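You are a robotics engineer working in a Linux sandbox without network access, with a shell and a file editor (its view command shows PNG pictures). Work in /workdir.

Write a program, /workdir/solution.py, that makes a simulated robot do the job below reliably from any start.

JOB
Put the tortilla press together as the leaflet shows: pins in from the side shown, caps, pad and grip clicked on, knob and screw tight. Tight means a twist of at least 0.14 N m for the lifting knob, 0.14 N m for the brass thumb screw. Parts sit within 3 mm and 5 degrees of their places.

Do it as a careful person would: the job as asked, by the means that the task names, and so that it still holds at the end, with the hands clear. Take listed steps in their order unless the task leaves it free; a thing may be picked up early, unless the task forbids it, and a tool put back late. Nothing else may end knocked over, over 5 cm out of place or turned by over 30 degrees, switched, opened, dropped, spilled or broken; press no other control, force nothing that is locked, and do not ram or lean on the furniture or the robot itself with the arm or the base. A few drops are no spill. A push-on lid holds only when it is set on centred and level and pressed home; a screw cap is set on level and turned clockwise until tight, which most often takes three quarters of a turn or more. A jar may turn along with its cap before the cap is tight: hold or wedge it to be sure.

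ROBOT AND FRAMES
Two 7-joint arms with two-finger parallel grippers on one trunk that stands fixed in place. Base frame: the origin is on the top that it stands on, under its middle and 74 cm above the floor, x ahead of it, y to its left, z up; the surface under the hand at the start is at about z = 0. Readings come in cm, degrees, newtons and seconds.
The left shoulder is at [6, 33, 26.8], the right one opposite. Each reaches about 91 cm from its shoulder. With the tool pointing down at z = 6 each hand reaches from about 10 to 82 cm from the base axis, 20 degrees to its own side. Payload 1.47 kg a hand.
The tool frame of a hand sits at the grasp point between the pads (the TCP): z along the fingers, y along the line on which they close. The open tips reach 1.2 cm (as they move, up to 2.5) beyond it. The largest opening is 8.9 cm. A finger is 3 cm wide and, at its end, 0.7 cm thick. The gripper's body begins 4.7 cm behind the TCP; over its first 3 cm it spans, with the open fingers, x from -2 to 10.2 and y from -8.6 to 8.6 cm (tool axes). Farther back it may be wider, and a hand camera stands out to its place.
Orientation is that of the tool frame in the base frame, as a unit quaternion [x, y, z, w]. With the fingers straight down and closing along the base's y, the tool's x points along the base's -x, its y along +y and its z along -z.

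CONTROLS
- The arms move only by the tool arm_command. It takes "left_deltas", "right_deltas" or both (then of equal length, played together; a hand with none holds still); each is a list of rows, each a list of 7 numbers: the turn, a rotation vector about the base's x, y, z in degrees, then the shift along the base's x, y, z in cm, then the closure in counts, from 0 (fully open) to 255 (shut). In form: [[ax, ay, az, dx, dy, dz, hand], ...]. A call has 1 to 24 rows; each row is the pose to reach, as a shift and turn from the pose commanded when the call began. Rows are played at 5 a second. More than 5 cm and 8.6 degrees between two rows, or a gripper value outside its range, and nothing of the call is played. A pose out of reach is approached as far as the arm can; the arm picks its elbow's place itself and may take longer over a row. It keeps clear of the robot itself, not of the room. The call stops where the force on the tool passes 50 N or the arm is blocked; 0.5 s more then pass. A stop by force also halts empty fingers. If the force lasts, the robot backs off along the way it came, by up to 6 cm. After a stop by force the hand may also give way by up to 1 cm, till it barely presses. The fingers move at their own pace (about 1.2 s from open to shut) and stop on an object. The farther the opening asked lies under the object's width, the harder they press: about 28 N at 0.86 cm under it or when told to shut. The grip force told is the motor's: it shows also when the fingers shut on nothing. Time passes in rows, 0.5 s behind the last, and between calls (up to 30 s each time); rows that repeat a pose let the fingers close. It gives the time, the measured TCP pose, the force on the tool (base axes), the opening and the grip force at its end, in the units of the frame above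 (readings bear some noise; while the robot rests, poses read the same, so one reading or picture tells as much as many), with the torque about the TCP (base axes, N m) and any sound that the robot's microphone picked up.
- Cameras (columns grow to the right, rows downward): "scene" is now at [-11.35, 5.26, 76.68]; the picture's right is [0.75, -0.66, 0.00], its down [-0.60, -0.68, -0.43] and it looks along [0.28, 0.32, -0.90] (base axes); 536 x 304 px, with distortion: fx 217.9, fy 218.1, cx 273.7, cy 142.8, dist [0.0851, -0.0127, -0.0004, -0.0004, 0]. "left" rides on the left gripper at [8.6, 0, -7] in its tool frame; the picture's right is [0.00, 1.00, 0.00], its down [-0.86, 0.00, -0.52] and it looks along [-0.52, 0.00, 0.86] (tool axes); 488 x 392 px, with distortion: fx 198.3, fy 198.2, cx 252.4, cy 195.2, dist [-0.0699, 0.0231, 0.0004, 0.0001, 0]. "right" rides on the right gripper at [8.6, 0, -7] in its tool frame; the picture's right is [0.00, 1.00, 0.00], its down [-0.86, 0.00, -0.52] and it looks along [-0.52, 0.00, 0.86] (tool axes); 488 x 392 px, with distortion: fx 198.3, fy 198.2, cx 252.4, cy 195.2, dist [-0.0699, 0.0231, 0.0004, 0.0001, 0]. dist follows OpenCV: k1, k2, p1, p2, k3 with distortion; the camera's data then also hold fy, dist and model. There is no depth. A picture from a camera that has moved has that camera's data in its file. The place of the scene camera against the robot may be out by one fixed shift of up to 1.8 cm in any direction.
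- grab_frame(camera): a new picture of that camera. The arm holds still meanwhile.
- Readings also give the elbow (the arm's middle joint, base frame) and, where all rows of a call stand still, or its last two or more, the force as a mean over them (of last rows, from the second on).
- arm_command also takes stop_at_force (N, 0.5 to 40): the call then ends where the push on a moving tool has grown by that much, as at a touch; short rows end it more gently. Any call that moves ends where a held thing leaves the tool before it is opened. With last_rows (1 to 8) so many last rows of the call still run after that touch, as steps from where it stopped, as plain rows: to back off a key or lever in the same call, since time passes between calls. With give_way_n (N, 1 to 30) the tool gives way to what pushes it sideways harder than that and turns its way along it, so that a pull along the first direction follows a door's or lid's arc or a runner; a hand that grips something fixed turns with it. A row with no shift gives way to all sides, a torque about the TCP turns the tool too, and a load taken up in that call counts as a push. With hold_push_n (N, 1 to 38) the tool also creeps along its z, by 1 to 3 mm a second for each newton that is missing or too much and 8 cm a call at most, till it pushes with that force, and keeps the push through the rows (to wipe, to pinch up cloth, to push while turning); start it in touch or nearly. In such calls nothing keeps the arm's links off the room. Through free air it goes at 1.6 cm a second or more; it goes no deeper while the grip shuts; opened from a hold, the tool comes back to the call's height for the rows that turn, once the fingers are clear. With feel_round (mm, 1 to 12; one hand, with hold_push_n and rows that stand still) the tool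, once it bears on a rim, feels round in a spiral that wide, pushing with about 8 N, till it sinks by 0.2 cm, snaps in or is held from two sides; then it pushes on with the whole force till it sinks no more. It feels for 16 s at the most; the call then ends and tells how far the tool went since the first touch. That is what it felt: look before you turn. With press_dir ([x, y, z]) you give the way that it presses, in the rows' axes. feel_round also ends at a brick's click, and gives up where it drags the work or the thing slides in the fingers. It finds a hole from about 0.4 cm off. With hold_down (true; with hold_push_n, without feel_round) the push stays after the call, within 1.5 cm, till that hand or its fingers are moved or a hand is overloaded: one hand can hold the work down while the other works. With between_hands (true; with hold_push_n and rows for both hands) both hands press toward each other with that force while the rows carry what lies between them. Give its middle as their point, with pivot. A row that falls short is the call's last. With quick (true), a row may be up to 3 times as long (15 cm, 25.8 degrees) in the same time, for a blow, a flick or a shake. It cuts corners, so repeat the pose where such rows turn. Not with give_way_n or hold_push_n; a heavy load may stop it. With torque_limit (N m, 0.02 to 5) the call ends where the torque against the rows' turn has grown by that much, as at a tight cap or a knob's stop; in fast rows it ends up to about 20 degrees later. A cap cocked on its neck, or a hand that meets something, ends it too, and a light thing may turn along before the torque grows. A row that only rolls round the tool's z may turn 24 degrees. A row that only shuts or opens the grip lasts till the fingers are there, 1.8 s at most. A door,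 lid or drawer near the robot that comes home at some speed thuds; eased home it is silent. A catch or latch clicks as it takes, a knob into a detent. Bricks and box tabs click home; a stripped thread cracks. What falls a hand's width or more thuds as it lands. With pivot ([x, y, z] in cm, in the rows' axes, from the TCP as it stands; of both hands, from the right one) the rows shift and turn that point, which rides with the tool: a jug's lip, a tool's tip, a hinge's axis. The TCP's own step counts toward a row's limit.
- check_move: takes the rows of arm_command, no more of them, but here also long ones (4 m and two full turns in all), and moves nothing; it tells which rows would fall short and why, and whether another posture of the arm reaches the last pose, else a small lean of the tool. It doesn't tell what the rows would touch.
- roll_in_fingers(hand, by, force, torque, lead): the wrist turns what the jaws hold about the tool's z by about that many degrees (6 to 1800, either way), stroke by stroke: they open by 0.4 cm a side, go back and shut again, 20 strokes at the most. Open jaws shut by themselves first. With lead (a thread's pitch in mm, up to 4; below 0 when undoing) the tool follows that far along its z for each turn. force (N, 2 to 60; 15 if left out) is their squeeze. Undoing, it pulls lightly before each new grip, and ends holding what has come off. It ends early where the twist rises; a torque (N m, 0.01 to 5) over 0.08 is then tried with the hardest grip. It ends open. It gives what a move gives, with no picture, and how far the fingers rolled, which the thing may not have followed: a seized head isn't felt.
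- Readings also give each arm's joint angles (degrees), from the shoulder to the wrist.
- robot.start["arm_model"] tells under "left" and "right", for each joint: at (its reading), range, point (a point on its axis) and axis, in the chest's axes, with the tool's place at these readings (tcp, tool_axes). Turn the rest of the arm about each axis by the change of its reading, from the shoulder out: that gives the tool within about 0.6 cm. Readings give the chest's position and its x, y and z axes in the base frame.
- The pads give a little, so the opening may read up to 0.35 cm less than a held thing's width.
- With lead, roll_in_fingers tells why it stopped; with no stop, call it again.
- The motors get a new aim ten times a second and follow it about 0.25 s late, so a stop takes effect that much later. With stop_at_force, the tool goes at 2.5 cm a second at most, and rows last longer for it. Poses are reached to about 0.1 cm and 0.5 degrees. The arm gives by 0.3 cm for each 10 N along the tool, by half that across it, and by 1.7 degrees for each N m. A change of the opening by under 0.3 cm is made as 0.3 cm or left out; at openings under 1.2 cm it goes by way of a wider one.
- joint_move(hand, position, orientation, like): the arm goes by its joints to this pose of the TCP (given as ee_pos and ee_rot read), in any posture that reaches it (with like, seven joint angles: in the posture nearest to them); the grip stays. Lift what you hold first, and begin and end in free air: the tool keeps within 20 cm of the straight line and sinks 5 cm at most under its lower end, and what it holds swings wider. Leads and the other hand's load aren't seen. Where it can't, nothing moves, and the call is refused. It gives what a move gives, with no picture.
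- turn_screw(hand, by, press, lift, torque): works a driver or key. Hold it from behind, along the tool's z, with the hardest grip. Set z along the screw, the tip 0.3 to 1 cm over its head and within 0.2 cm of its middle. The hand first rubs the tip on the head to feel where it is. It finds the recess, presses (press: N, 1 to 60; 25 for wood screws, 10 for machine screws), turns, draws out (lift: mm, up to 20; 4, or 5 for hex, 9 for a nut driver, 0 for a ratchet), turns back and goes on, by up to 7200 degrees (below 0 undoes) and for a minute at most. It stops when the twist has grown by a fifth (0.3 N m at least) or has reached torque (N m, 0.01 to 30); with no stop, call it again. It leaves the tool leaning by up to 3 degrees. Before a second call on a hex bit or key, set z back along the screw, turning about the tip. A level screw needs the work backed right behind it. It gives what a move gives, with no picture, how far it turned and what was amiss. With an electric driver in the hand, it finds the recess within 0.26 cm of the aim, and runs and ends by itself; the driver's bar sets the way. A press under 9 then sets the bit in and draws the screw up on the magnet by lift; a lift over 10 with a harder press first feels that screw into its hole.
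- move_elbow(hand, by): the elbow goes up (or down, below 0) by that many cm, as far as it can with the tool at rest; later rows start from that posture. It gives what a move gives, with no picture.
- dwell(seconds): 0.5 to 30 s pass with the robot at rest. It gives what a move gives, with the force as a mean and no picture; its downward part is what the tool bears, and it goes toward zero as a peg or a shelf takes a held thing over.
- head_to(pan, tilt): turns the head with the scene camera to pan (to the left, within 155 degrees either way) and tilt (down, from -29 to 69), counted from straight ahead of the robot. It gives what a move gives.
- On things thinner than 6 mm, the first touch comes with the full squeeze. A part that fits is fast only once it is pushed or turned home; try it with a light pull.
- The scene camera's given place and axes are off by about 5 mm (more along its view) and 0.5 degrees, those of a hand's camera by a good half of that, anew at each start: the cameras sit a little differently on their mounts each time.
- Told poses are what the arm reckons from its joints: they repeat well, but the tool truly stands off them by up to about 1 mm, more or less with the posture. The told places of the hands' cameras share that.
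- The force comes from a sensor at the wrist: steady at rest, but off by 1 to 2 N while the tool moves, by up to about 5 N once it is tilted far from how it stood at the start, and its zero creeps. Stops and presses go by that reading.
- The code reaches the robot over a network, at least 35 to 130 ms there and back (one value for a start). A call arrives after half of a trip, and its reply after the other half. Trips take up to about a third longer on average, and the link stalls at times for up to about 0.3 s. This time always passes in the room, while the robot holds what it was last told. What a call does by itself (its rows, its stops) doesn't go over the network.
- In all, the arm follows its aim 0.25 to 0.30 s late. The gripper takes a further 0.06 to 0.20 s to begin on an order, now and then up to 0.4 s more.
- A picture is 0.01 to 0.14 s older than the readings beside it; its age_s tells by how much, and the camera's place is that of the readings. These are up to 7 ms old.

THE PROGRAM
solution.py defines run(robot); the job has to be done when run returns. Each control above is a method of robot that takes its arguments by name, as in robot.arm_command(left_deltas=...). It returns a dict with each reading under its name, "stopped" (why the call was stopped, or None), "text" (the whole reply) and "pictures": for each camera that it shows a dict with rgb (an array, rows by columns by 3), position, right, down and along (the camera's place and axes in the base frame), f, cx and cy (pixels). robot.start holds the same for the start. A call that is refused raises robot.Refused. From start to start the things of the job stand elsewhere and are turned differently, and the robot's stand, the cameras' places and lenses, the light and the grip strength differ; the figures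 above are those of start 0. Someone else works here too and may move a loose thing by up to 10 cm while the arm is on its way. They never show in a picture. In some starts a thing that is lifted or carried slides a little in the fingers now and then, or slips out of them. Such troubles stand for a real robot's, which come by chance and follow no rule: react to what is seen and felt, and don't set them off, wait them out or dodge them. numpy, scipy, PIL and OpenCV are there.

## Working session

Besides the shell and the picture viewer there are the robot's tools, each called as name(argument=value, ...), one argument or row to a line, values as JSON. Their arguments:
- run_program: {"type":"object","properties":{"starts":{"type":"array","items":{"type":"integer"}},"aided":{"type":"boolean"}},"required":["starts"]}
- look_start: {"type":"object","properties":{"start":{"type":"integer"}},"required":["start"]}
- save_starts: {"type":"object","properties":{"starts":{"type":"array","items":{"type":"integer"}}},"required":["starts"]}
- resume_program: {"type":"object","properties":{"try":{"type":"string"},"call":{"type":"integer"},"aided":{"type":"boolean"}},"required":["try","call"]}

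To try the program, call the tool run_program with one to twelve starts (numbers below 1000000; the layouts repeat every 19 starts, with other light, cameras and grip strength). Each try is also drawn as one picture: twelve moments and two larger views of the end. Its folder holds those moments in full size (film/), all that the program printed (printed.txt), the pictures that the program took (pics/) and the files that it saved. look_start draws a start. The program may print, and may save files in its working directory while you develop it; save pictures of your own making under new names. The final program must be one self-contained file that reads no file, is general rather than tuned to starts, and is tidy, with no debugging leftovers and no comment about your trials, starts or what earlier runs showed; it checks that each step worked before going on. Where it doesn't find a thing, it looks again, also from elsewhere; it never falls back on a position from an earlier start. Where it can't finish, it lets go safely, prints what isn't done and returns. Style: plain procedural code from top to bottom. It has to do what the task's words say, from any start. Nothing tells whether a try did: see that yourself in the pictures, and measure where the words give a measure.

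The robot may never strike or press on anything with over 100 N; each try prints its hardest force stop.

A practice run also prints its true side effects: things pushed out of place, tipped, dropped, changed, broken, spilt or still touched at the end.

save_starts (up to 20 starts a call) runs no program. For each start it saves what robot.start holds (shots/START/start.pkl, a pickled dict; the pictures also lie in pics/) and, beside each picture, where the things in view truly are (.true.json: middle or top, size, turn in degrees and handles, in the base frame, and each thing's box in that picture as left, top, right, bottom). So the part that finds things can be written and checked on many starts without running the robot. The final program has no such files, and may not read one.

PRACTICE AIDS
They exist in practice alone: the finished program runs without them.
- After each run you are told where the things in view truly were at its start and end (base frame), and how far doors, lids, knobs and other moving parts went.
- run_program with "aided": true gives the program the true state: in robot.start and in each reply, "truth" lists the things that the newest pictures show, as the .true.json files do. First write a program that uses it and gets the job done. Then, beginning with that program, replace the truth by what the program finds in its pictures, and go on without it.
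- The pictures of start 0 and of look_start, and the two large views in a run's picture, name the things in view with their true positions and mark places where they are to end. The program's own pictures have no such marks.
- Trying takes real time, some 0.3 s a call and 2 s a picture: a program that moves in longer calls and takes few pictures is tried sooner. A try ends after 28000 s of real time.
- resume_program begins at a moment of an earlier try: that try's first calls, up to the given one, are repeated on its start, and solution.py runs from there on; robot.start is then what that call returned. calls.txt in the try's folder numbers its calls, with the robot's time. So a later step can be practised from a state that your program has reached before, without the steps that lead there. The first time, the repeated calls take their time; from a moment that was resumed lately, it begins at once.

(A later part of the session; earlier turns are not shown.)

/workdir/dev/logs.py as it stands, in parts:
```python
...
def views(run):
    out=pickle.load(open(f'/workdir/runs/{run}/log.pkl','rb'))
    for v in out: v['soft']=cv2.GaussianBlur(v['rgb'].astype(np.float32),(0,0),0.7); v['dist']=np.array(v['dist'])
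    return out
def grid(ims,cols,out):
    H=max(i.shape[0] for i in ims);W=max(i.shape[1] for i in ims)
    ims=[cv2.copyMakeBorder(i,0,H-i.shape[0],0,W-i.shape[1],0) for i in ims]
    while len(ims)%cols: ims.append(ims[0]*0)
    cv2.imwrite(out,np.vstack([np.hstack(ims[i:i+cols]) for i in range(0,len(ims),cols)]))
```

```bash
cd /workdir && cat dev/x.py dev/logs.py dev/e14.py dev/f7.py dev/mk.sh dev/lay.py; python3 dev/lay.py
```

```text
import pickle, time
np.set_printoptions(precision=2, suppress=True, linewidth=200)
def say(tag,hand='left'):
    print(tag,'t',NOW['clock'],NOW[hand+'_ee_pos'],'F',NOW[hand+'_force'],'M',NOW[hand+'_moment'],'gap',gap(hand),NOW[hand+'_gripper_force'],NOW['stopped'],[l for l in NOW['text'].split('\n') if not l.startswith(('left','right','chest','head','clock'))])
def truth(name):
    ts=[t for t in (NOW.get('truth') or []) if t['name']==name]
    return [(t['centre'],t['yaw'],t['tilt']) for t in ts]
def pose_str(T): return '%s yaw %.2f z-axis %s'%(T[:3,3],heading(T[:3,0]),np.round(T[:3,2],3))
def probe(hand,vec,n,step=0.1,limit=25,tag='probe'):
    for i in range(n):
        s=shift(hand,vec,step); say(tag,hand)
        if s or np.linalg.norm(force(hand))>limit: break
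def overlay(v,things,name,sc=3):
    im=cv2.resize(v['rgb'][:,:,::-1],None,fx=sc,fy=sc,interpolation=cv2.INTER_CUBIC)
    for i,(part,T) in enumerate(things):
        _,uv,_=seen_edges(v,part,T,hands_in(v)+things[:i]+things[i+1:])
        for u in uv: cv2.circle(im,tuple(int(round(x*16)) for x in (u+.5)*sc-.5),10,(0,255,0),-1,cv2.LINE_AA,4)
    cv2.imwrite(name,im)
def extra(): return [l for l in NOW['text'].split('\n') if not l.startswith(('left','right','chest','head','clock'))]
import pickle,glob,sys
for f in sorted(glob.glob('/workdir/src/[a-y]_*.py')): exec(open(f).read())
np.set_printoptions(precision=2, suppress=True, linewidth=200)
def views(run):
    out=pickle.load(open(f'/workdir/runs/{run}/log.pkl','rb'))
    for v in out: v['soft']=cv2.GaussianBlur(v['rgb'].astype(np.float32),(0,0),0.7); v['dist']=np.array(v['dist'])
    return out
def grid(ims,cols,out):
    H=max(i.shape[0] for i in ims);W=max(i.shape[1] for i in ims)
    ims=[cv2.copyMakeBorder(i,0,H-i.shape[0],0,W-i.shape[1],0) for i in ims]
    while len(ims)%cols: ims.append(ims[0]*0)
    cv2.imwrite(out,np.vstack([np.hstack(ims[i:i+cols]) for i in range(0,len(ims),cols)]))
def run(robot):
    begin(robot); log=[]
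    def snap(hand,tag):
        v=look(hand); log.append(dict(tag=tag,camera=hand,told=v['told'],rgb=v['rgb'],focal=v['focal'],centre=v['centre'],dist=v['dist'],tools=v['tools'],truth=NOW['truth'],joints={h:NOW[h+'_joint angles'] for h in HANDS}))
    def go(hand,T):
        try: s=swing(hand,T); return not s
        except Exception as e: print(hand,T[:3,3],repr(e)[:200]); return False
    base=[t for t in robot.start['truth'] if t['name']=='press base'][0]
    park={'left':pointing_down((14,72,36),70),'right':pointing_down((20,-58,34),-50)}
    go('left',park['left'])
    for x,y in ((30,12),(30,-12)):
        if go('right',pointing_down((x,y,34),10,-15)): snap('right','survey')
    for g in (5,2,8.9):
        set_gap('right',g); snap('right','fingers')
    go('right',park['right'])
    for x,y in ((27,78),(30,57),(30,35)):
        if go('left',pointing_down((x,y,34),10,-15)): snap('left','survey')
    for g in (2,8.9,5):
        set_gap('left',g); snap('left','fingers')
    c=np.array(base['centre']); ly=[t for t in robot.start['truth'] if t['name']=='press leaflet']
    h=heading(c-SHOULDER['left'])
    if go('left',pointing_down((36,ly[0]['centre'][1] if ly else c[1],26),0,-80)): snap('left','leaflet')
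    p=c+unit((c-SHOULDER['left'])*[1,1,0])*max(0,26-np.linalg.norm((c-SHOULDER['left'])[:2]))
    for yaw in (h-140,h-50,h+50,h+140):
        if go('left',pointing_down((p[0],p[1],14),yaw)): snap('left','base')
    pickle.dump(log,open('log.pkl','wb')); print(NOW['clock'])
exec(open('/workdir/dev/logs.py').read())
S=[0,2,3,4,5,6,7,8,9,10,11,12]
def fingers(g,p):
    tip=np.sqrt(p['L']**2-(p['o']-(8.9-g)/2)**2)-p['L']+p['t0']; P=[];A=[]
    for s in (-1,1):
        y=g/2+p['y0']
        for a,b,n in (((-1.2,y,tip-p['a']),(1.2,y,tip-p['a']),10),((-p['w'],y,tip-3.3),(-p['w'],y,tip-.4),12),((p['w2'],y+.3,tip),(p['w2'],y+.6,tip),3),
                    ((p['w2'],y+p['t'],tip-1.3),(p['w2'],y+p['t'],tip-.2),7),((p['w3'],y+p['t2'],tip-3.0),(p['w3'],y+p['t2'],tip-2.1),6),((p['w3'],y+.95,tip-p['h']),(p['w3'],y+1.1,tip-p['h']),2)):
            a=np.array(a)*[1,s,1]; b=np.array(b)*[1,s,1]; P.append(np.linspace(a,b,n)); A.append(np.tile(unit(b-a),(n,1)))
    return np.vstack(P),np.vstack(A)
def mask(g):
    m=np.ones(80,bool).reshape(2,40)
    if g>6: m[:,32:]=False
    return m.ravel()
par=dict(L=5.5,o=3.55,t0=2.55,y0=0,a=.1,w=1.42,w2=1.5,t=.72,w3=1.2,t2=1.25,h=1.8)
sig=dict(L=.001,o=.1,t0=.2,y0=.05,a=.1,w=.2,w2=.001,t=.1,w3=.001,t2=.2,h=.3)
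data={s:views(f'021_start{s}') for s in S}
# multi-view reference for the left cameras
ref={}; import os; INIT=pickle.load(open('/tmp/init.pkl','rb')) if os.path.exists('/tmp/init.pkl') else {}
for s in S:
    vs=[v for v in data[s] if v['tag']=='base']; t=[t for v in vs for t in v['truth'] if t['name']=='press base'][0]
    B=flat(*t['centre'][:2],t['yaw']); m=np.array(INIT.get(s,np.zeros(6))); pv=np.zeros((4,3))
    for reach in ((4,3,2,1.5,1.5,1.5,1.5) if INIT else (8,6,4,3,2,1.5,1.5)):
        H=np.zeros((24,24)); g=np.zeros(24); MOUNT['left']=nudge(m)
        for i,v in enumerate(vs):
            Bi=frame(pv[i])@B; P,uv,n=seen_edges(v,SHAPES['base'],Bi,hands_in(v)); off,st=edge_offsets(v,uv,n,reach); loc=inverse(eye_of(v))@Bi
            J=np.zeros((len(P),24)); J[:,:6]=slopes(v,loc,P,uv,n); J[:,6:12]=-slopes(v,np.eye(4),at(loc,P),uv,n); J[:,12+3*i:15+3*i]=J[:,:3]@B[:3,:3].T
            w=edge_weights(off,st,reach)*.5; H+=J.T@(J*w[:,None]); g+=J.T@(w*off)
        pr=np.r_[1,1,.07,.002,.002,.1,[.25]*3,[.005]*3,[.02]*12]; cur=np.r_[0,0,B[2,3],0,0,0,m,pv.ravel()]
        Hs=H+np.diag(1/pr**2); d=np.linalg.solve(Hs,g-cur/pr**2); B=B@nudge(d[:6]); m+=d[6:12]; pv+=d[12:].reshape(4,3)
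    ref[s]=m; print(s,'ref',m[:3],np.degrees(m[3:]),'B err',B[:3,3]-[*t['centre'][:2],0],'sd',np.sqrt(np.diag(np.linalg.inv(Hs)))[6:9])
cams=[(s,h) for s in S for h in HANDS]; M={c:(ref[c[0]].copy() if c[1]=='left' else np.zeros(6)) for c in cams}; names=list(sig); N=len(names); x0=np.array([par[n] for n in names])
def system(c,reach,withpar=True):
    H=np.zeros((N+6,N+6)); g=np.zeros(N+6); rs=[]
    for v in data[c[0]]:
        if v['camera']!=c[1] or v['tag']!='fingers': continue
        T,gp=v['tools'][c[1]]; loc=inverse(v['told']@nudge(M[c]))@T; P,A=fingers(gp,par); k=mask(gp); P,A=P[k],A[k]
        uv=pixels(v,at(loc,P)); n=unit(pixels(v,at(loc,P+.01*A))-uv)[:,::-1]*[1,-1]; off,st=edge_offsets(v,uv,n,reach)
        J=np.zeros((len(P),N+6)); J[:,N:]=-slopes(v,np.eye(4),at(loc,P),uv,n)
        for i,nm in enumerate(names): J[:,i]=np.sum((pixels(v,at(loc,fingers(gp,{**par,nm:par[nm]+1e-4})[0][k]))-uv)*n,1)/1e-4
        w=edge_weights(off,st,reach)*2; H+=J.T@(J*w[:,None]); g+=J.T@(w*off); rs.append(abs(off))
    return H,g,np.median(np.concatenate(rs))
for reach in (8,6,4,3,2,1.5,1.5,1.5):
    H=np.zeros((N+6*len(cams),)*2); g=np.zeros(len(H)); pr=[sig[n] for n in names]; cur=list(np.array([par[n] for n in names])-x0); rs=[]
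    for j,c in enumerate(cams):
        h,gg,r=system(c,reach); idx=np.r_[:N,N+6*j:N+6*j+6]; H[np.ix_(idx,idx)]+=h; g[idx]+=gg; rs.append(r)
        if c[1]=='left': pr+=[.04,.04,.06,.002,.002,.002]; cur+=list(M[c]-ref[c[0]])
        else: pr+=[.2]*3+[.004]*3; cur+=list(M[c])
    pr=np.array(pr); d=np.linalg.solve(H+np.diag(1/pr**2),g-np.array(cur)/pr**2)
    for i,n in enumerate(names): par[n]+=d[i]
    for j,c in enumerate(cams): M[c]+=d[N+6*j:N+6*j+6]
print({k:round(v,3) for k,v in par.items()},np.array(rs))
print('mean',np.mean(list(M.values()),0)*[1,1,1,57,57,57],'sd',np.std(list(M.values()),0)*[1,1,1,57,57,57])
for s in S:
    c=(s,'left'); M[c]=np.zeros(6); pr=np.array([.2]*3+[.004]*3)
    for reach in (8,6,4,3,2,1.5,1.5):
        h,gg,r=system(c,reach); M[c]+=np.linalg.solve(h[N:,N:]+np.diag(1/pr**2),gg[N:]-M[c]/pr**2)
    v=[v for v in data[s] if v['camera']=='left'][0]; C=inverse(v['tools']['left'][0])@v['told']; p=np.array([[0,0,3.],[9,0,3]])
    print(s,'fingers-ref',(M[c]-ref[s])*[1,1,1,57,57,57],'at tips',(at(C@nudge(M[c])@inverse(nudge(ref[s]))@inverse(C),p)-p).ravel())

pickle.dump({s:M[(s,'left')] for s in S},open('/tmp/init.pkl','wb'))
ims=[]
for s in (0,12):
  for v in data[s]:
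    if v['camera']!='left' or v['tag']!='fingers': continue
    T,gp=v['tools']['left']; uv=pixels(v,at(inverse(v['told']@nudge(M[(s,'left')]))@T,fingers(gp,par)[0][mask(gp)]))
    im=cv2.resize(v['rgb'][:,:,::-1],None,fx=4,fy=4,interpolation=cv2.INTER_CUBIC); im=(255*(im/255.)**0.6).astype(np.uint8)
    for u in uv: cv2.circle(im,tuple(int(round(x*16)) for x in (u+.5)*4-.5),14,(0,255,0),-1,cv2.LINE_AA,4)
    ims.append(im[205*4:320*4,140*4:365*4])
grid([ims[i] for i in (0,3,1,4,2,5)],2,'/workdir/v/a.png')
#!/bin/bash
# mk.sh experiment.py : library + experiment -> solution.py
cd /workdir; cat $(ls src/[a-y]_*.py) dev/x.py $1 > solution.py; python3 -c "import ast;ast.parse(open('solution.py').read())"; date
import re
L={}
for line in open('/workdir/all_true.txt'):
    if line.startswith('=='): s=int(line.split()[1]); L[s]=[]; continue
    m=re.match(r'\s+(.*?) (\[.*?\]) (\[.*?\]) (\S+) (\S+)',line); L[s].append((m[1],eval(m[2]),float(m[4]),float(m[5]),eval(m[3])))
if __name__=='__main__':
  for s,ts in L.items():
    out=[]
    for n,k in (('press base','B'),('press liner','Li'),('top plate','P'),('parts board','D'),('lever grip','g'),('lever pad','pad'),('lifting knob','kn'),('brass thumb screw','sc'),('press leaflet','lf')):
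        t=[t for t in ts if t[0]==n]
        out.append(k+(' %.0f,%.0f'%tuple(t[0][1][:2])+(' z%.1f t%.0f'%(t[0][1][2],t[0][3]) if k in('pad','kn','sc') else ' %.0f'%t[0][2]) if t else ' -'))
    print(s,' | '.join(out))
  print(sorted({(t[0],tuple(t[4])) for ts in L.values() for t in ts}))
0 B 36,37 -92 | Li 38,62 -91 | P 8,56 -99 | D - | g 31,15 -96 | pad 52,5 z0.7 t0 | kn 47,10 z1.5 t180 | sc 24,9 z2.1 t0 | lf 63,40 -90
1 B 30,27 -85 | Li 40,49 -92 | P 19,48 9 | D 30,3 -93 | g 35,4 -93 | pad 48,19 z0.7 t0 | kn 48,-1 z1.5 t0 | sc 28,-4 z2.1 t0 | lf 63,25 -91
2 B 27,29 102 | Li 40,52 -97 | P 15,52 141 | D 38,5 -89 | g 43,6 -89 | pad 52,-10 z0.7 t0 | kn 19,8 z1.5 t0 | sc 45,28 z1.3 t0 | lf -
3 B 32,35 -92 | Li 37,62 -12 | P 9,59 180 | D 36,13 -93 | g 42,14 -93 | pad 14,4 z0.7 t0 | kn 48,29 z1.5 t0 | sc 16,12 z1.3 t0 | lf 63,38 -90
4 B 37,28 74 | Li 45,50 90 | P 23,52 134 | D 33,4 -92 | g 38,5 -92 | pad 36,-4 z1.5 t0 | kn 12,1 z1.5 t0 | sc 51,-8 z1.3 t0 | lf -
5 B 36,48 180 | Li 43,73 -90 | P 11,64 -65 | D - | g 42,24 -87 | pad 23,45 z0.7 t0 | kn 36,19 z2.3 t0 | sc 52,17 z1.3 t0 | lf -
6 B 35,30 -93 | Li 41,54 20 | P 13,53 -100 | D 37,4 -88 | g 42,5 -88 | pad 49,18 z0.7 t180 | kn 13,10 z1.5 t0 | sc 35,4 z2.1 t0 | lf 63,27 -90
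7 B 36,35 87 | Li 31,64 -176 | P 11,57 -92 | D 34,14 -90 | g 40,15 -90 | pad 54,8 z0.7 t0 | kn 8,12 z1.5 t0 | sc 17,22 z1.3 t0 | lf 61,41 -88
8 B 23,17 -108 | Li 45,38 -92 | P 24,41 -66 | D 34,-6 -90 | g 40,-5 -90 | pad 41,10 z0.7 t0 | kn 11,-0 z1.5 t0 | sc 17,-19 z1.3 t0 | lf 63,20 -90
9 B 33,11 -94 | Li 41,30 -88 | P 22,32 8 | D 34,-16 -90 | g 40,-15 -90 | pad 40,-26 z1.5 t0 | kn 8,6 z1.5 t0 | sc 38,-3 z1.3 t0 | lf -
10 B 26,25 -92 | Li 43,49 -89 | P 20,49 -162 | D 34,4 -90 | g 40,5 -90 | pad 18,5 z0.7 t0 | kn 44,25 z1.5 t0 | sc 51,-3 z1.3 t0 | lf -
11 B 26,18 -102 | Li 41,42 -66 | P 21,40 2 | D - | g 43,-4 -85 | pad 50,-4 z1.5 t0 | kn 20,-25 z1.5 t0 | sc 43,-17 z1.2 t90 | lf 63,17 -90
12 B 17,59 169 | Li 41,76 -84 | P 19,87 110 | D - | g 40,35 -90 | pad 12,43 z0.7 t0 | kn 40,54 z1.5 t0 | sc 22,19 z1.3 t0 | lf -
13 B 32,29 -79 | Li 42,52 -107 | P 16,52 91 | D 35,5 -91 | g 40,6 -91 | pad 6,-11 z0.7 t0 | kn 13,0 z1.5 t0 | sc 50,7 z1.3 t0 | lf 63,28 -90
14 B 20,59 -74 | Li 43,83 -99 | P 15,84 125 | D - | g 41,36 -86 | pad 9,18 z0.7 t0 | kn 40,67 z1.5 t0 | sc 17,30 z1.3 t0 | lf -
15 B 30,38 -90 | Li 42,64 92 | P 13,57 -88 | D - | g 34,15 -90 | pad 48,19 z0.7 t0 | kn 49,13 z1.5 t0 | sc 51,1 z1.3 t0 | lf -
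16 B 31,28 -79 | Li 31,51 178 | P 9,50 -101 | D 34,5 -89 | g 39,6 -89 | pad 38,-2 z1.5 t0 | kn 11,16 z1.5 t0 | sc 44,-5 z2.1 t0 | lf 61,31 -89
17 B 24,48 -104 | Li 43,71 -97 | P 21,73 12 | D - | g 41,25 -94 | pad 15,30 z0.7 t0 | kn 7,17 z1.5 t0 | sc 50,21 z0.9 t57 | lf -
18 B 34,29 -78 | Li 41,54 -90 | P - | D 37,4 -88 | g 42,5 -88 | pad 4,6 z0.7 t0 | kn 45,-4 z2.3 t0 | sc 18,10 z1.3 t0 | lf 63,28 -90
[('brass thumb screw', (2.5, 2.5, 2.6)), ('cheese cube', (2.0, 2.0, 2.0)), ('hinge pin', (1.6, 1.6, 9.1)), ('lever grip', (2.2, 2.2, 7.8)), ('lever pad', (2.4, 2.4, 1.4)), ('lifting knob', (2.8, 2.8, 2.9)), ('long tasting plate', (11.5, 20.0, 0.7)), ('parts board', (21.0, 28.0, 5.2)), ('pin cap', (1.6, 1.6, 1.8)), ('press base', (15.6, 22.8, 4.8)), ('press leaflet', (42.0, 19.3, 26.5)), ('press lever', (3.6, 5.1, 20.8)), ('press liner', (17.0, 14.0, 2.4)), ('rubber pad', (13.0, 13.0, 0.2)), ('sausage slice', (3.0, 3.0, 1.6)), ('skewer leaflet', (42.0, 19.3, 26.5)), ('skewer stand', (24.0, 8.0, 3.0)), ('top plate', (15.6, 18.6, 3.1))]
```

```bash
cd /workdir && for f in e3 e4 e5 e8 e9 e10 e11 e12 e13; do echo "#### $f"; cat dev/$f.py; done
```

```text
#### e3
def run(robot):
    begin(robot); set_gap('left',3.6)
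    MOUNT['left']=nudge(np.array([-0.15,0.0,0.15,*np.radians([-.17,-.05,-.14])]))
    B=flat(30.3,26.7,-84.6); D=flat(29.65,3.35,-93); P=B@flat(0,0,0,2.5)
    pin=D@frame((6.35,-6.42,2.1),axes_about(-X,Z))
    G=D@pointing_down((-2.75,-6.42,3.7),0)
    travel('left',raised(G,8)); v=look('left')
    p2,q=fit(SHAPES['pin'],pin,[v],np.array([.02,.5,.5,.05,.003,.001]),about=(0,0,4.5)); print(pose_str(inverse(D)@p2),q)
    settle('left',G); set_gap('left',0); say('pin grip')
    held=inverse(tool('left'))@pin; held[1,3]=0
    shift('left',(0,0,6)); say('lifted'); look('left'); print(truth('hinge pin'))
    goal=lambda x: B@frame((x,9.6,3.6),axes_about(-X,Z))@inverse(held)
    travel('left',goal(-3.5),12); v=look('left')
    h2,q=fit(SHAPES['pin'],held,[v],np.array([.03,.1,.3,.05,.005,.001]),held='left',about=(0,0,8.2)); print(pose_str(held),pose_str(h2),q); held=h2
    B,q=fit(SHAPES['base'],B,[v],others=[(SHAPES['plate'],P),(SHAPES['pin'],tool('left')@h2)]); print(pose_str(B),q)
    overlay(v,[(SHAPES['base'],B),(SHAPES['plate'],P),(SHAPES['pin'],tool('left')@h2)],'o1.png')
    settle('left',goal(-3.3)); look('left')
    for i in range(22):
        shift('left',B[:3,0]*(.2 if i<4 else .4),.1); print(at(inverse(B)@tool('left')@held,(0,0,0)),B[:3,:3].T@force('left'),NOW['left_moment'],NOW['stopped'])
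        if np.linalg.norm(force('left'))>10: break
    look('left'); set_gap('left',3.6); shift('left',(0,0,6)); look('left'); print(truth('hinge pin'))
    cap=D@frame((7.95,-6.42,1.6),axes_about(X,Z))
    G=D@pointing_down((7.95+1.8,-6.42,3.55),180)
    travel('left',raised(G,8),12); v=look('left')
    c2,q=fit(SHAPES['cap'],cap,[v],np.array([.02,.5,.5,.05,.003,.001]),about=(0,0,.9)); print(pose_str(inverse(D)@c2),q)
    settle('left',G); set_gap('left',0); say('cap grip')
    held=inverse(tool('left'))@cap; held[1,3]=0
    shift('left',(0,0,6)); say('lifted'); look('left'); print(truth('pin cap'))
    goal=lambda x: B@frame((x,9.6,3.6),axes_about(X,Z))@inverse(held)
    travel('left',goal(5.0),12); v=look('left')
    h2,q=fit(SHAPES['cap'],held,[v],np.array([.03,.1,.3,.01,.01,.001]),held='left',about=(0,0,.9)); print(pose_str(held),pose_str(h2),q)
    B,q=fit(SHAPES['base'],B,[v],others=[(SHAPES['plate'],P)]); print(pose_str(B),q)
    overlay(v,[(SHAPES['base'],B),(SHAPES['plate'],P),(SHAPES['cap'],tool('left')@h2)],'o2.png')
    settle('left',goal(4.7))
    for i in range(9):
        shift('left',B[:3,0]*-.2,.1); print(at(inverse(B)@tool('left')@held,(0,0,0)),B[:3,:3].T@force('left'),NOW['left_moment'],NOW['stopped'],NOW['text'][-60:])
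        if np.linalg.norm(force('left'))>12: break
    look('left'); print(truth('hinge pin'),truth('pin cap'))
#### e4
def run(robot):
    begin(robot); set_gap('left',3.0)
    MOUNT['left']=nudge(np.array([-0.15,0.0,0.15,*np.radians([-.17,-.05,-.14])]))
    B=flat(30.33,26.65,-84.4); D=flat(29.65,3.35,-93); P=B@flat(0,0,0,2.5)
    cap=D@frame((7.95,-6.42,1.6),axes_about(X,Z))
    G=D@pointing_down((7.95+1.28+1.5,-6.42,3.55),180)
    travel('left',raised(G,6.5),12); v=look('left'); print(truth('pin cap'))
    c2,q=fit(SHAPES['cap'],cap,[v],np.array([.02,.5,.5,.05,.003,.001]),about=(0,0,.9)); print(pose_str(inverse(D)@c2),q)
    overlay(v,[(SHAPES['cap'],c2)],'o0.png')
    c=at(inverse(D),c2[:3,3]); cap=D@frame((c[0],c[1],1.6),axes_about(X,Z))
    G=D@pointing_down((c[0]+1.28+1.5,c[1],3.55),180)
    settle('left',G); look('left'); set_gap('left',0); say('cap grip'); look('left')
    if gap('left')>1.9: set_gap('left',3); return
    held=inverse(tool('left'))@cap; held[1,3]=0
    shift('left',(0,0,1),.3); say('lifted');shift('left',(0,0,5)); say('lifted'); look('left'); print(truth('pin cap'))
    goal=lambda x: B@frame((x,9.6,3.6),axes_about(X,Z))@inverse(held)
    travel('left',goal(5.0),12); v=look('left')
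    h2,q=fit(SHAPES['cap'],held,[v],np.array([.2,.03,.3,.01,.05,.001]),held='left',about=(0,0,1.5)); print(pose_str(held),pose_str(h2),q)
    pin=B@frame((4.3,9.6,3.6),axes_about(-X,Z))
    B2,q=fit(SHAPES['base'],B,[v],np.array([.3,.3,.03,.003,.003,.005]),others=[(SHAPES['plate'],P),(SHAPES['pin'],pin)],about=(0,9.6,3.6)); print(pose_str(B2),q); B=B2
    overlay(v,[(SHAPES['base'],B),(SHAPES['plate'],P),(SHAPES['cap'],tool('left')@h2),(SHAPES['pin'],B@frame((4.3,9.6,3.6),axes_about(-X,Z)))],'o2.png')
    settle('left',goal(4.6)); look('left')
    for i in range(12):
        shift('left',B[:3,0]*-.15,.1); print(at(inverse(B)@tool('left')@held,(0,0,0)),B[:3,:3].T@force('left'),NOW['left_moment'],NOW['stopped'],[l for l in NOW['text'].split('\n') if not l.startswith(('left','right','chest','head','clock'))])
        v=look('left'); p2,q=fit(SHAPES['pin'],pin,[v],np.array([.02,.02,.5,.003,.003,.001]),others=[(SHAPES['base'],B)],reaches=(10,6,4,2)); pin=p2
        print('   pin',at(inverse(B),p2[:3,3]),truth('hinge pin'),truth('pin cap'))
        if np.linalg.norm(force('left'))>14: break
#### e5
def run(robot):
    begin(robot); NOW['left_closure']=255
    MOUNT['left']=nudge(np.array([-0.15,0.0,0.15,*np.radians([-.17,-.05,-.14])]))
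    B=flat(30.35,26.72,-84.6); P=B@flat(0,0,0,2.5)
    set_gap('left',3.5); say('open'); shift('left',(0,0,6)); set_gap('left',8.9); look('left'); print(truth('hinge pin'),truth('pin cap'))
    # camera toward +y (outside); tool y = press x * s
    tilt=6.0
    def pinch(z):
        R=turn(Y,tilt)@pointing_down((0,0,0),90)[:3,:3]
        tipB=np.array([5.25,9.6,z]); return B@frame(tipB-R[:,2]*1.2-turn(Y,tilt)@X*4.44,R)
    T=pinch(5.5); print(at(inverse(B)@T,[(0,4.44,1.2),(0,-4.44,1.2)]))
    travel('left',T,12); v=look('left')
    pin=B@frame((4.3,9.6,3.6),axes_about(-X,Z)); cap=B@frame((3.3,9.6,3.6),axes_about(X,Z))
    B,q=fit(SHAPES['base'],B,[v],np.array([.3,.3,.03,.003,.003,.005]),others=[(SHAPES['plate'],P),(SHAPES['pin'],pin)],about=(0,9.6,3.6)); print(pose_str(B),q)
    overlay(v,[(SHAPES['base'],B),(SHAPES['plate'],P),(SHAPES['cap'],cap),(SHAPES['pin'],pin)],'o1.png')
    settle('left',pinch(4.2))
    s=shift('left',(0,0,-1.5),.1,stop_at_force=8); say('down'); print(at(inverse(B)@tool('left'),[(0,4.44,1.2),(0,-4.44,1.2)]))
    look('left')
    for g in (8.55,8.2,7.85,7.5,7.0):
        set_gap('left',g); say('close'); print(B[:3,:3].T@force('left')); look('left'); print(truth('hinge pin'),truth('pin cap'))
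    set_gap('left',8.9); say('open'); shift('left',(0,0,3)); look('left'); print(truth('hinge pin'),truth('pin cap'),truth('press base'))
#### e8
def extra(): return [l for l in NOW['text'].split('\n') if not l.startswith(('left','right','chest','head','clock'))]
def run(robot):
    begin(robot)
    B=flat(30.27,26.7,-84.6)
    def rep(t): print(t,NOW['clock'],at(inverse(B)@tool('left'),[(0,gap('left')/2,tip_reach(gap('left'))),(0,-gap('left')/2,tip_reach(gap('left')))]).ravel(),B[:3,:3].T@force('left'),gap('left'),NOW['left_gripper_force'],extra())
    shift('left',(0,0,-1.5),.1,stop_at_force=6); rep('down')
    play('left',[np.zeros(6)]*8,hold_push_n=20); rep('push'); look('left')
    NOW['left_closure']=255
    play('left',[np.zeros(6)]*6,hold_push_n=20); rep('close'); look('left'); print(truth('hinge pin'),truth('pin cap'))
    set_gap('left',8.9); rep('open'); shift('left',(0,0,3)); look('left'); print(truth('hinge pin'),truth('pin cap'),truth('press base'))
#### e9
def run(robot):
    begin(robot)
    MOUNT['left']=nudge(np.array([-0.15,0.0,0.15,*np.radians([-.17,-.05,-.14])]))
    B=flat(30.3,26.7,-84.6); P=B@flat(0,0,0,2.5)
    set_gap('left',4.5)
    for name,(x,y,z) in (('pad',(47.5,19,0)),('knob',(48.2,-.8,0)),('screw',(28.4,-4.5,.8))):
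        for yaw,lean,h in ((180,0,8),(90,25,7.5),(-150,45,8.5)):
            R=pointing_down((0,0,0),yaw,lean)[:3,:3]
            T=frame(np.array([x,y,z+h])+turn(Z,yaw)@[-1.5 if lean==0 else 0,0,0],R)
            try: travel('left',T,14); look('left')
            except Exception as e: print(name,yaw,e)
    pad=flat(47.5,19,0)
    G=pointing_down((47.5,19,2.85),180)
    travel('left',raised(G,7),14); v=look('left')
    pad,q=fit(SHAPES['pad'],pad,[v],np.array([.5,.5,.03,.003,.003,.001])); print(pose_str(pad),q)
    G=pointing_down((pad[0,3]+.6,pad[1,3],2.85),180)
    settle('left',G); set_gap('left',0); say('pad grip')
    held=inverse(tool('left'))@pad; held[1,3]=0
    shift('left',(0,0,8)); look('left')
    def goal(z):
        c=at(P,(0,0,z)); R=G[:3,:3]; return frame(c-R@held[:3,3],R)
    travel('left',goal(4.2),14); v=look('left')
    h2,q=fit(SHAPES['pad'],held,[v],np.array([.2,.03,.1,.01,.01,.001]),held='left',about=(0,0,.7)); print(pose_str(held),pose_str(h2),q)
    P,q=fit(SHAPES['plate'],P,[v],np.array([.3,.3,.03,.003,.003,.005]),others=[(SHAPES['pad'],tool('left')@h2)]); print(pose_str(P),q)
    overlay(v,[(SHAPES['plate'],P),(SHAPES['pad'],tool('left')@h2)],'o1.png')
    settle('left',goal(3.2)); look('left')
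    for i in range(16):
        shift('left',(0,0,-.15),.1); print(at(inverse(P)@tool('left')@held,(0,0,0)),force('left'),extra())
        if force('left')[2]>30: break
    look('left'); print(truth('lever pad'))
    set_gap('left',4.5); shift('left',(0,0,5)); look('left'); print(truth('lever pad'))
#### e10
def run(robot):
    begin(robot)
    MOUNT['left']=nudge(np.array([-0.15,0.0,0.15,*np.radians([-.17,-.05,-.14])]))
    B=flat(30.3,26.7,-84.6); P=B@flat(0,0,0,2.5)
    for name,tn,S,site,top,zg in (('knob','lifting knob',flat(48.3,-.7,0),(-5,-2.2),2.26,1.2),('screw','brass thumb screw',flat(28.5,-4.4,0,.8),(5,-2.2),1.85,1.2)):
        set_gap('left',4.8)
        G=pointing_down(S[:3,3]+[0,0,zg+2.4],-30)
        travel('left',raised(G,7.5),14); v=look('left')
        S,q=fit(SHAPES[name],S,[v],np.array([.5,.5,.03,.003,.003,.001])); print(pose_str(S),q)
        G=pointing_down(S[:3,3]+[0,0,zg+2.4],-30)
        settle('left',G); set_gap('left',0); say(name+' grip')
        held=inverse(tool('left'))@S; held[1,3]=0
        shift('left',(0,0,8)); look('left')
        def goal(z):
            c=at(P,(*site,z)); R=G[:3,:3]; return frame(c-R@held[:3,3],R)
        travel('left',goal(top+1.0),14); v=look('left')
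        h2,q=fit(SHAPES[name],held,[v],np.array([.2,.03,.1,.03,.03,.001]),held='left',about=(0,0,2)); print(pose_str(held),pose_str(h2),q); held=h2
        P,q=fit(SHAPES['plate'],P,[v],np.array([.3,.3,.03,.003,.003,.01]),others=[(SHAPES[name],tool('left')@h2),(SHAPES['pad'],P@flat(0,0,0,2.16))]); print(pose_str(P),q)
        overlay(v,[(SHAPES['plate'],P),(SHAPES[name],tool('left')@h2)],'o_%s.png'%name)
        settle('left',goal(top+.2)); look('left')
        for i in range(12):
            shift('left',(0,0,-.12),.1); print(at(inverse(P)@tool('left')@held,(0,0,0)),force('left'),extra())
            if force('left')[2]>4: break
        look('left'); print(truth(tn))
        for k in range(4):
            note(robot.roll_in_fingers(hand='left',by=720,force=15,torque=0.2,lead=1.0)); say('roll'); print(NOW['left_ee_rot'],at(inverse(P)@tool('left')@held,(0,0,0))); look('left'); print(truth(tn),[t for t in NOW['truth'] if t['name']==tn])
            if 'twist' in NOW['text'] or NOW['stopped']: break
        set_gap('left',4.8); shift('left',(0,0,5)); look('left'); print(truth(tn))
#### e11
def run(robot):
    begin(robot)
    MOUNT['left']=nudge(np.array([-0.15,0.0,0.15,*np.radians([-.17,-.05,-.14])]))
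    B=flat(30.3,26.7,-84.6); P=B@flat(0,0,0,2.55); D=flat(29.75,3.35,-93)
    set_gap('left',3.6)
    L=D@flat(-7.55,-10.5,0,2.0); g=pointing_down((0,7,5.35),-90)
    travel('left',raised(L@g,11),14); v=look('left')
    L,q=fit(SHAPES['lever'],L,[v],np.array([.5,.5,.1,.02,.02,.05])); print(pose_str(inverse(D)@L),q); overlay(v,[(SHAPES['lever'],L)],'o1.png')
    settle('left',L@g); set_gap('left',0); say('lever grip')
    held=inverse(g); shift('left',(0,0,1),.3); say('lift'); shift('left',(0,0,8)); say('lift'); look('left')
    goal=lambda z: B@flat(0,-9.6,0,z)@inverse(held)
    travel('left',goal(6.3),16); v=look('left')
    h2,q=fit(SHAPES['lever'],held,[v],np.array([.05,.2,.2,.05,.01,.01]),held='left',about=(0,7,3.25)); print(pose_str(held),pose_str(h2),q); held=h2
    B,q=fit(SHAPES['base'],B,[v],np.array([.3,.3,.03,.003,.003,.005]),others=[(SHAPES['plate'],P),(SHAPES['lever'],tool('left')@held)],about=(0,-9.6,3.6)); print(pose_str(B),q)
    overlay(v,[(SHAPES['base'],B),(SHAPES['plate'],P),(SHAPES['lever'],tool('left')@h2)],'o2.png')
    settle('left',goal(5.2))
    for i in range(12):
        shift('left',(0,0,-.2),.1); print(at(inverse(B)@tool('left')@held,(0,0,0)),force('left'),NOW['left_moment'],extra())
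        if force('left')[2]>3: break
    look('left'); set_gap('left',3.6); shift('left',(0,0,4)); look('left'); print(truth('press lever'))
    # pin
    pin=D@frame((6.35,-11.42,2.1),axes_about(-X,Z))
    G=D@pointing_down((-2.75,-11.42,3.7),0)
    travel('left',raised(G,7)); v=look('left')
    p2,q=fit(SHAPES['pin'],pin,[v],np.array([.02,.5,.5,.05,.003,.001]),about=(0,0,4.5)); print(pose_str(inverse(D)@p2),q)
    settle('left',G); set_gap('left',0); say('pin grip')
    held=inverse(tool('left'))@pin; held[1,3]=0
    shift('left',(0,0,6)); say('lifted'); look('left'); print(truth('hinge pin'))
    goal=lambda x: B@frame((x,-9.6,3.6),axes_about(-X,Z))@inverse(held)
    travel('left',goal(-3.5),14); v=look('left')
    h2,q=fit(SHAPES['pin'],held,[v],np.array([.03,.1,.3,.05,.005,.001]),held='left',about=(0,0,8.2)); print(pose_str(held),pose_str(h2),q); held=h2
    B,q=fit(SHAPES['base'],B,[v],np.array([.3,.3,.03,.003,.003,.005]),others=[(SHAPES['plate'],P),(SHAPES['pin'],tool('left')@h2),(SHAPES['lever'],B@flat(0,-9.6,0,3.6))],about=(-2.9,-9.6,3.6)); print(pose_str(B),q)
    overlay(v,[(SHAPES['base'],B),(SHAPES['plate'],P),(SHAPES['pin'],tool('left')@h2)],'o3.png')
    settle('left',goal(-3.3)); 
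    s=shift('left',B[:3,0]*8.3,.3,stop_at_force=6); print(at(inverse(B)@tool('left')@held,(0,0,0)),B[:3,:3].T@force('left'),extra())
    look('left'); set_gap('left',3.6); shift('left',(0,0,7)); look('left'); print(truth('hinge pin'))
#### e12
def run(robot):
    begin(robot); NOW['left_closure']=255
    MOUNT['left']=nudge(np.array([-0.15,0.0,0.15,*np.radians([-.17,-.05,-.14])]))
    B=flat(30.3,26.7,-84.6); P=B@flat(0,0,0,2.55); D=flat(29.75,3.35,-93)
    held=inverse(pointing_down((-2.75,-11.42,3.7),0))@frame((6.35,-11.42,2.1),axes_about(-X,Z))
    goal=lambda x: B@frame((x,-9.6,3.6),turn(X,-18)@axes_about(-X,Z))@inverse(held)
    print(posture('left',goal(-3.5)),posture('left',goal(4.3)))
    travel('left',goal(-3.5),12); v=look('left'); say('pre')
    h2,q=fit(SHAPES['pin'],held,[v],np.array([.03,.1,.3,.05,.005,.001]),held='left',about=(0,0,8.2)); print(pose_str(held),pose_str(h2),q); held=h2
    B,q=fit(SHAPES['base'],B,[v],np.array([.3,.3,.03,.003,.003,.005]),others=[(SHAPES['plate'],P),(SHAPES['pin'],tool('left')@h2),(SHAPES['lever'],B@flat(0,-9.6,0,3.6))],about=(-2.9,-9.6,3.6)); print(pose_str(B),q)
    overlay(v,[(SHAPES['base'],B),(SHAPES['plate'],P),(SHAPES['pin'],tool('left')@h2),(SHAPES['lever'],B@flat(0,-9.6,0,3.6))],'o3.png')
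    settle('left',goal(-3.3)); 
    s=shift('left',B[:3,0]*8.3,.3,stop_at_force=6); print(at(inverse(B)@tool('left')@held,(0,0,0)),B[:3,:3].T@force('left'),extra())
    look('left'); set_gap('left',3.6); shift('left',-tool('left')[:3,2]*5); look('left'); print(truth('hinge pin'),truth('press lever'))
    # grip
    set_gap('left',4.2)
    S=D@frame((-.85,1.8,1.9),axes_about(Y,Z)); G=D@pointing_down((-.85,5.75,3.6),-90)
    travel('left',raised(G,8),14); v=look('left')
    S,q=fit(SHAPES['grip'],S,[v],np.array([.05,.5,.5,.05,.003,.001]),about=(0,0,3.9)); print(pose_str(inverse(D)@S),q); overlay(v,[(SHAPES['grip'],S)],'o1.png')
    G=S@inverse(frame((-.85,1.8,1.9),axes_about(Y,Z)))@pointing_down((-.85,5.75,3.6),-90)
    settle('left',G); look('left'); set_gap('left',0); say('grip grip'); 
    if gap('left')>2.4: return
    held=inverse(tool('left'))@S; held[1,3]=0
    shift('left',(0,0,1),.3); say('lift'); shift('left',(0,0,8)); look('left')
    L=B@flat(0,-9.6,0,3.6)
    goal=lambda y: L@frame((0,y,3.25),axes_about(Y,Z))@inverse(held)
    travel('left',goal(20.5),14); v=look('left')
    h2,q=fit(SHAPES['grip'],held,[v],np.array([.1,.03,.3,.01,.03,.001]),held='left',about=(0,0,3.9)); print(pose_str(held),pose_str(h2),q); held=h2
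    L,q=fit(SHAPES['lever'],L,[v],np.array([.1,.1,.05,.02,.003,.02]),others=[(SHAPES['grip'],tool('left')@h2)]); print(pose_str(inverse(B)@L),q)
    overlay(v,[(SHAPES['lever'],L),(SHAPES['grip'],tool('left')@h2)],'o2.png')
    settle('left',goal(20.0)); look('left')
    shift('left',L[:3,1]*-8.3,.3,stop_at_force=6); print(at(inverse(L)@tool('left')@held,(0,0,0)),B[:3,:3].T@force('left'),extra())
    for i in range(12):
        shift('left',L[:3,1]*-.2,.1); print(at(inverse(L)@tool('left')@held,(0,0,0)),B[:3,:3].T@force('left'),extra())
        if 'snap' in NOW['text'] or np.linalg.norm(force('left'))>30: break
    look('left'); set_gap('left',4.2); shift('left',(0,0,5)); look('left'); print(truth('lever grip'),truth('press lever'),truth('press base'))
#### e13
def run(robot):
    begin(robot); NOW['left_closure']=255
    B=flat(30.3,26.7,-84.2); L=B@flat(0,-9.6,0,3.6)
    y0=at(inverse(L),tool('left')[:3,3])[1]-16.88
    rep=lambda: print(at(inverse(L),tool('left')[:3,3])-[0,y0,0],B[:3,:3].T@force('left'),gap('left'),extra())
    shift('left',L[:3,1]*-3.6,.3); rep()
    for i in range(20):
        shift('left',L[:3,1]*-.2,.1); rep()
        if 'snap' in NOW['text'] or np.linalg.norm(force('left'))>30: break
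    look('left'); print(truth('lever grip'),truth('press lever'),truth('press base')); set_gap('left',4.2); shift('left',(0,0,5)); look('left'); print(truth('lever grip'),truth('press lever'),truth('press base'))
```

View /workdir/start0/pics/000_scene.png

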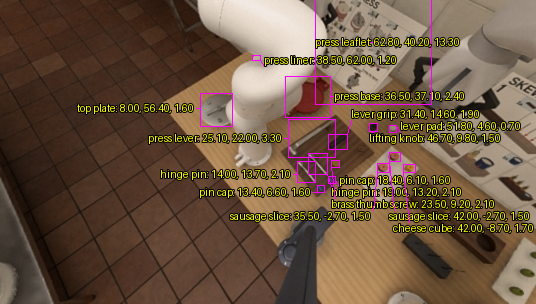

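```bash
cd /workdir && cat > dev/g1.py <<'EOF'
exec(open('/workdir/dev/logs.py').read())
ims=[]
for s in (0,11,12):
    ims+= [v['rgb'][:,:,::-1] for v in views(f'021_start{s}') if v['tag']=='survey']
grid(ims[:4]+ims[5:9]+ims[10:14],4,'v/a.png')
EOF
python3 dev/g1.py; cat shots/0/pics/*scene*.true.json | head -c 1500; ls shots/0 shots/0/pics
```

```text
{"time_s": 0.0, "things": [{"name": "press base", "centre": [36.5, 37.1, 2.4], "size": [15.6, 22.8, 4.8], "yaw": -92.0, "tilt": 0, "foot_top_z": [0.0, 4.8], "box": [285, 76, 330, 117]}, {"name": "press liner", "centre": [38.5, 62.0, 1.2], "size": [17.0, 14.0, 2.4], "yaw": -91.0, "tilt": 0, "foot_top_z": [0.0, 2.4], "box": [252, 55, 260, 60]}, {"name": "top plate", "centre": [8.0, 56.4, 1.6], "size": [15.6, 18.6, 3.1], "yaw": -99.0, "tilt": 1, "foot_top_z": [-0.2, 3.3], "box": [200, 93, 232, 126]}, {"name": "press lever", "centre": [25.1, 22.0, 3.3], "size": [3.6, 5.1, 20.8], "yaw": -96.0, "tilt": 90, "foot_top_z": [0.8, 5.9], "box": [288, 119, 335, 157]}, {"name": "hinge pin", "centre": [14.0, 13.7, 2.1], "size": [1.6, 1.6, 9.1], "yaw": 174.0, "tilt": 90, "foot_top_z": [1.1, 3.1], "box": [297, 161, 315, 182]}, {"name": "hinge pin", "centre": [19.0, 13.2, 2.1], "size": [1.6, 1.6, 9.1], "yaw": 174.0, "tilt": 90, "foot_top_z": [1.1, 3.1], "box": [308, 153, 327, 174]}, {"name": "pin cap", "centre": [13.4, 6.6, 1.6], "size": [1.6, 1.6, 1.8], "yaw": 174.0, "tilt": 90, "foot_top_z": [0.7, 2.5], "box": [317, 185, 324, 192]}, {"name": "pin cap", "centre": [18.4, 6.1, 1.6], "size": [1.6, 1.6, 1.8], "yaw": 174.0, "tilt": 90, "foot_top_z": [0.7, 2.5], "box": [328, 176, 335, 183]}, {"name": "lever pad", "centre": [51.8, 4.6, 0.7], "size": [2.4, 2.4, 1.4], "yaw": -106.0, "tilt": 0, "foot_top_z": [0.0, 1.4], "box": [389, 125, 396, 132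]}, {"name": "lifting knob", "centre": [46.7, 9.8, 1.5], shots/0:
pics
start.pkl

shots/0/pics:
000_left.json
000_left.png
000_left.true.json
000_right.json
000_right.png
000_right.true.json
000_scene.json
000_scene.png
000_scene.true.json
```

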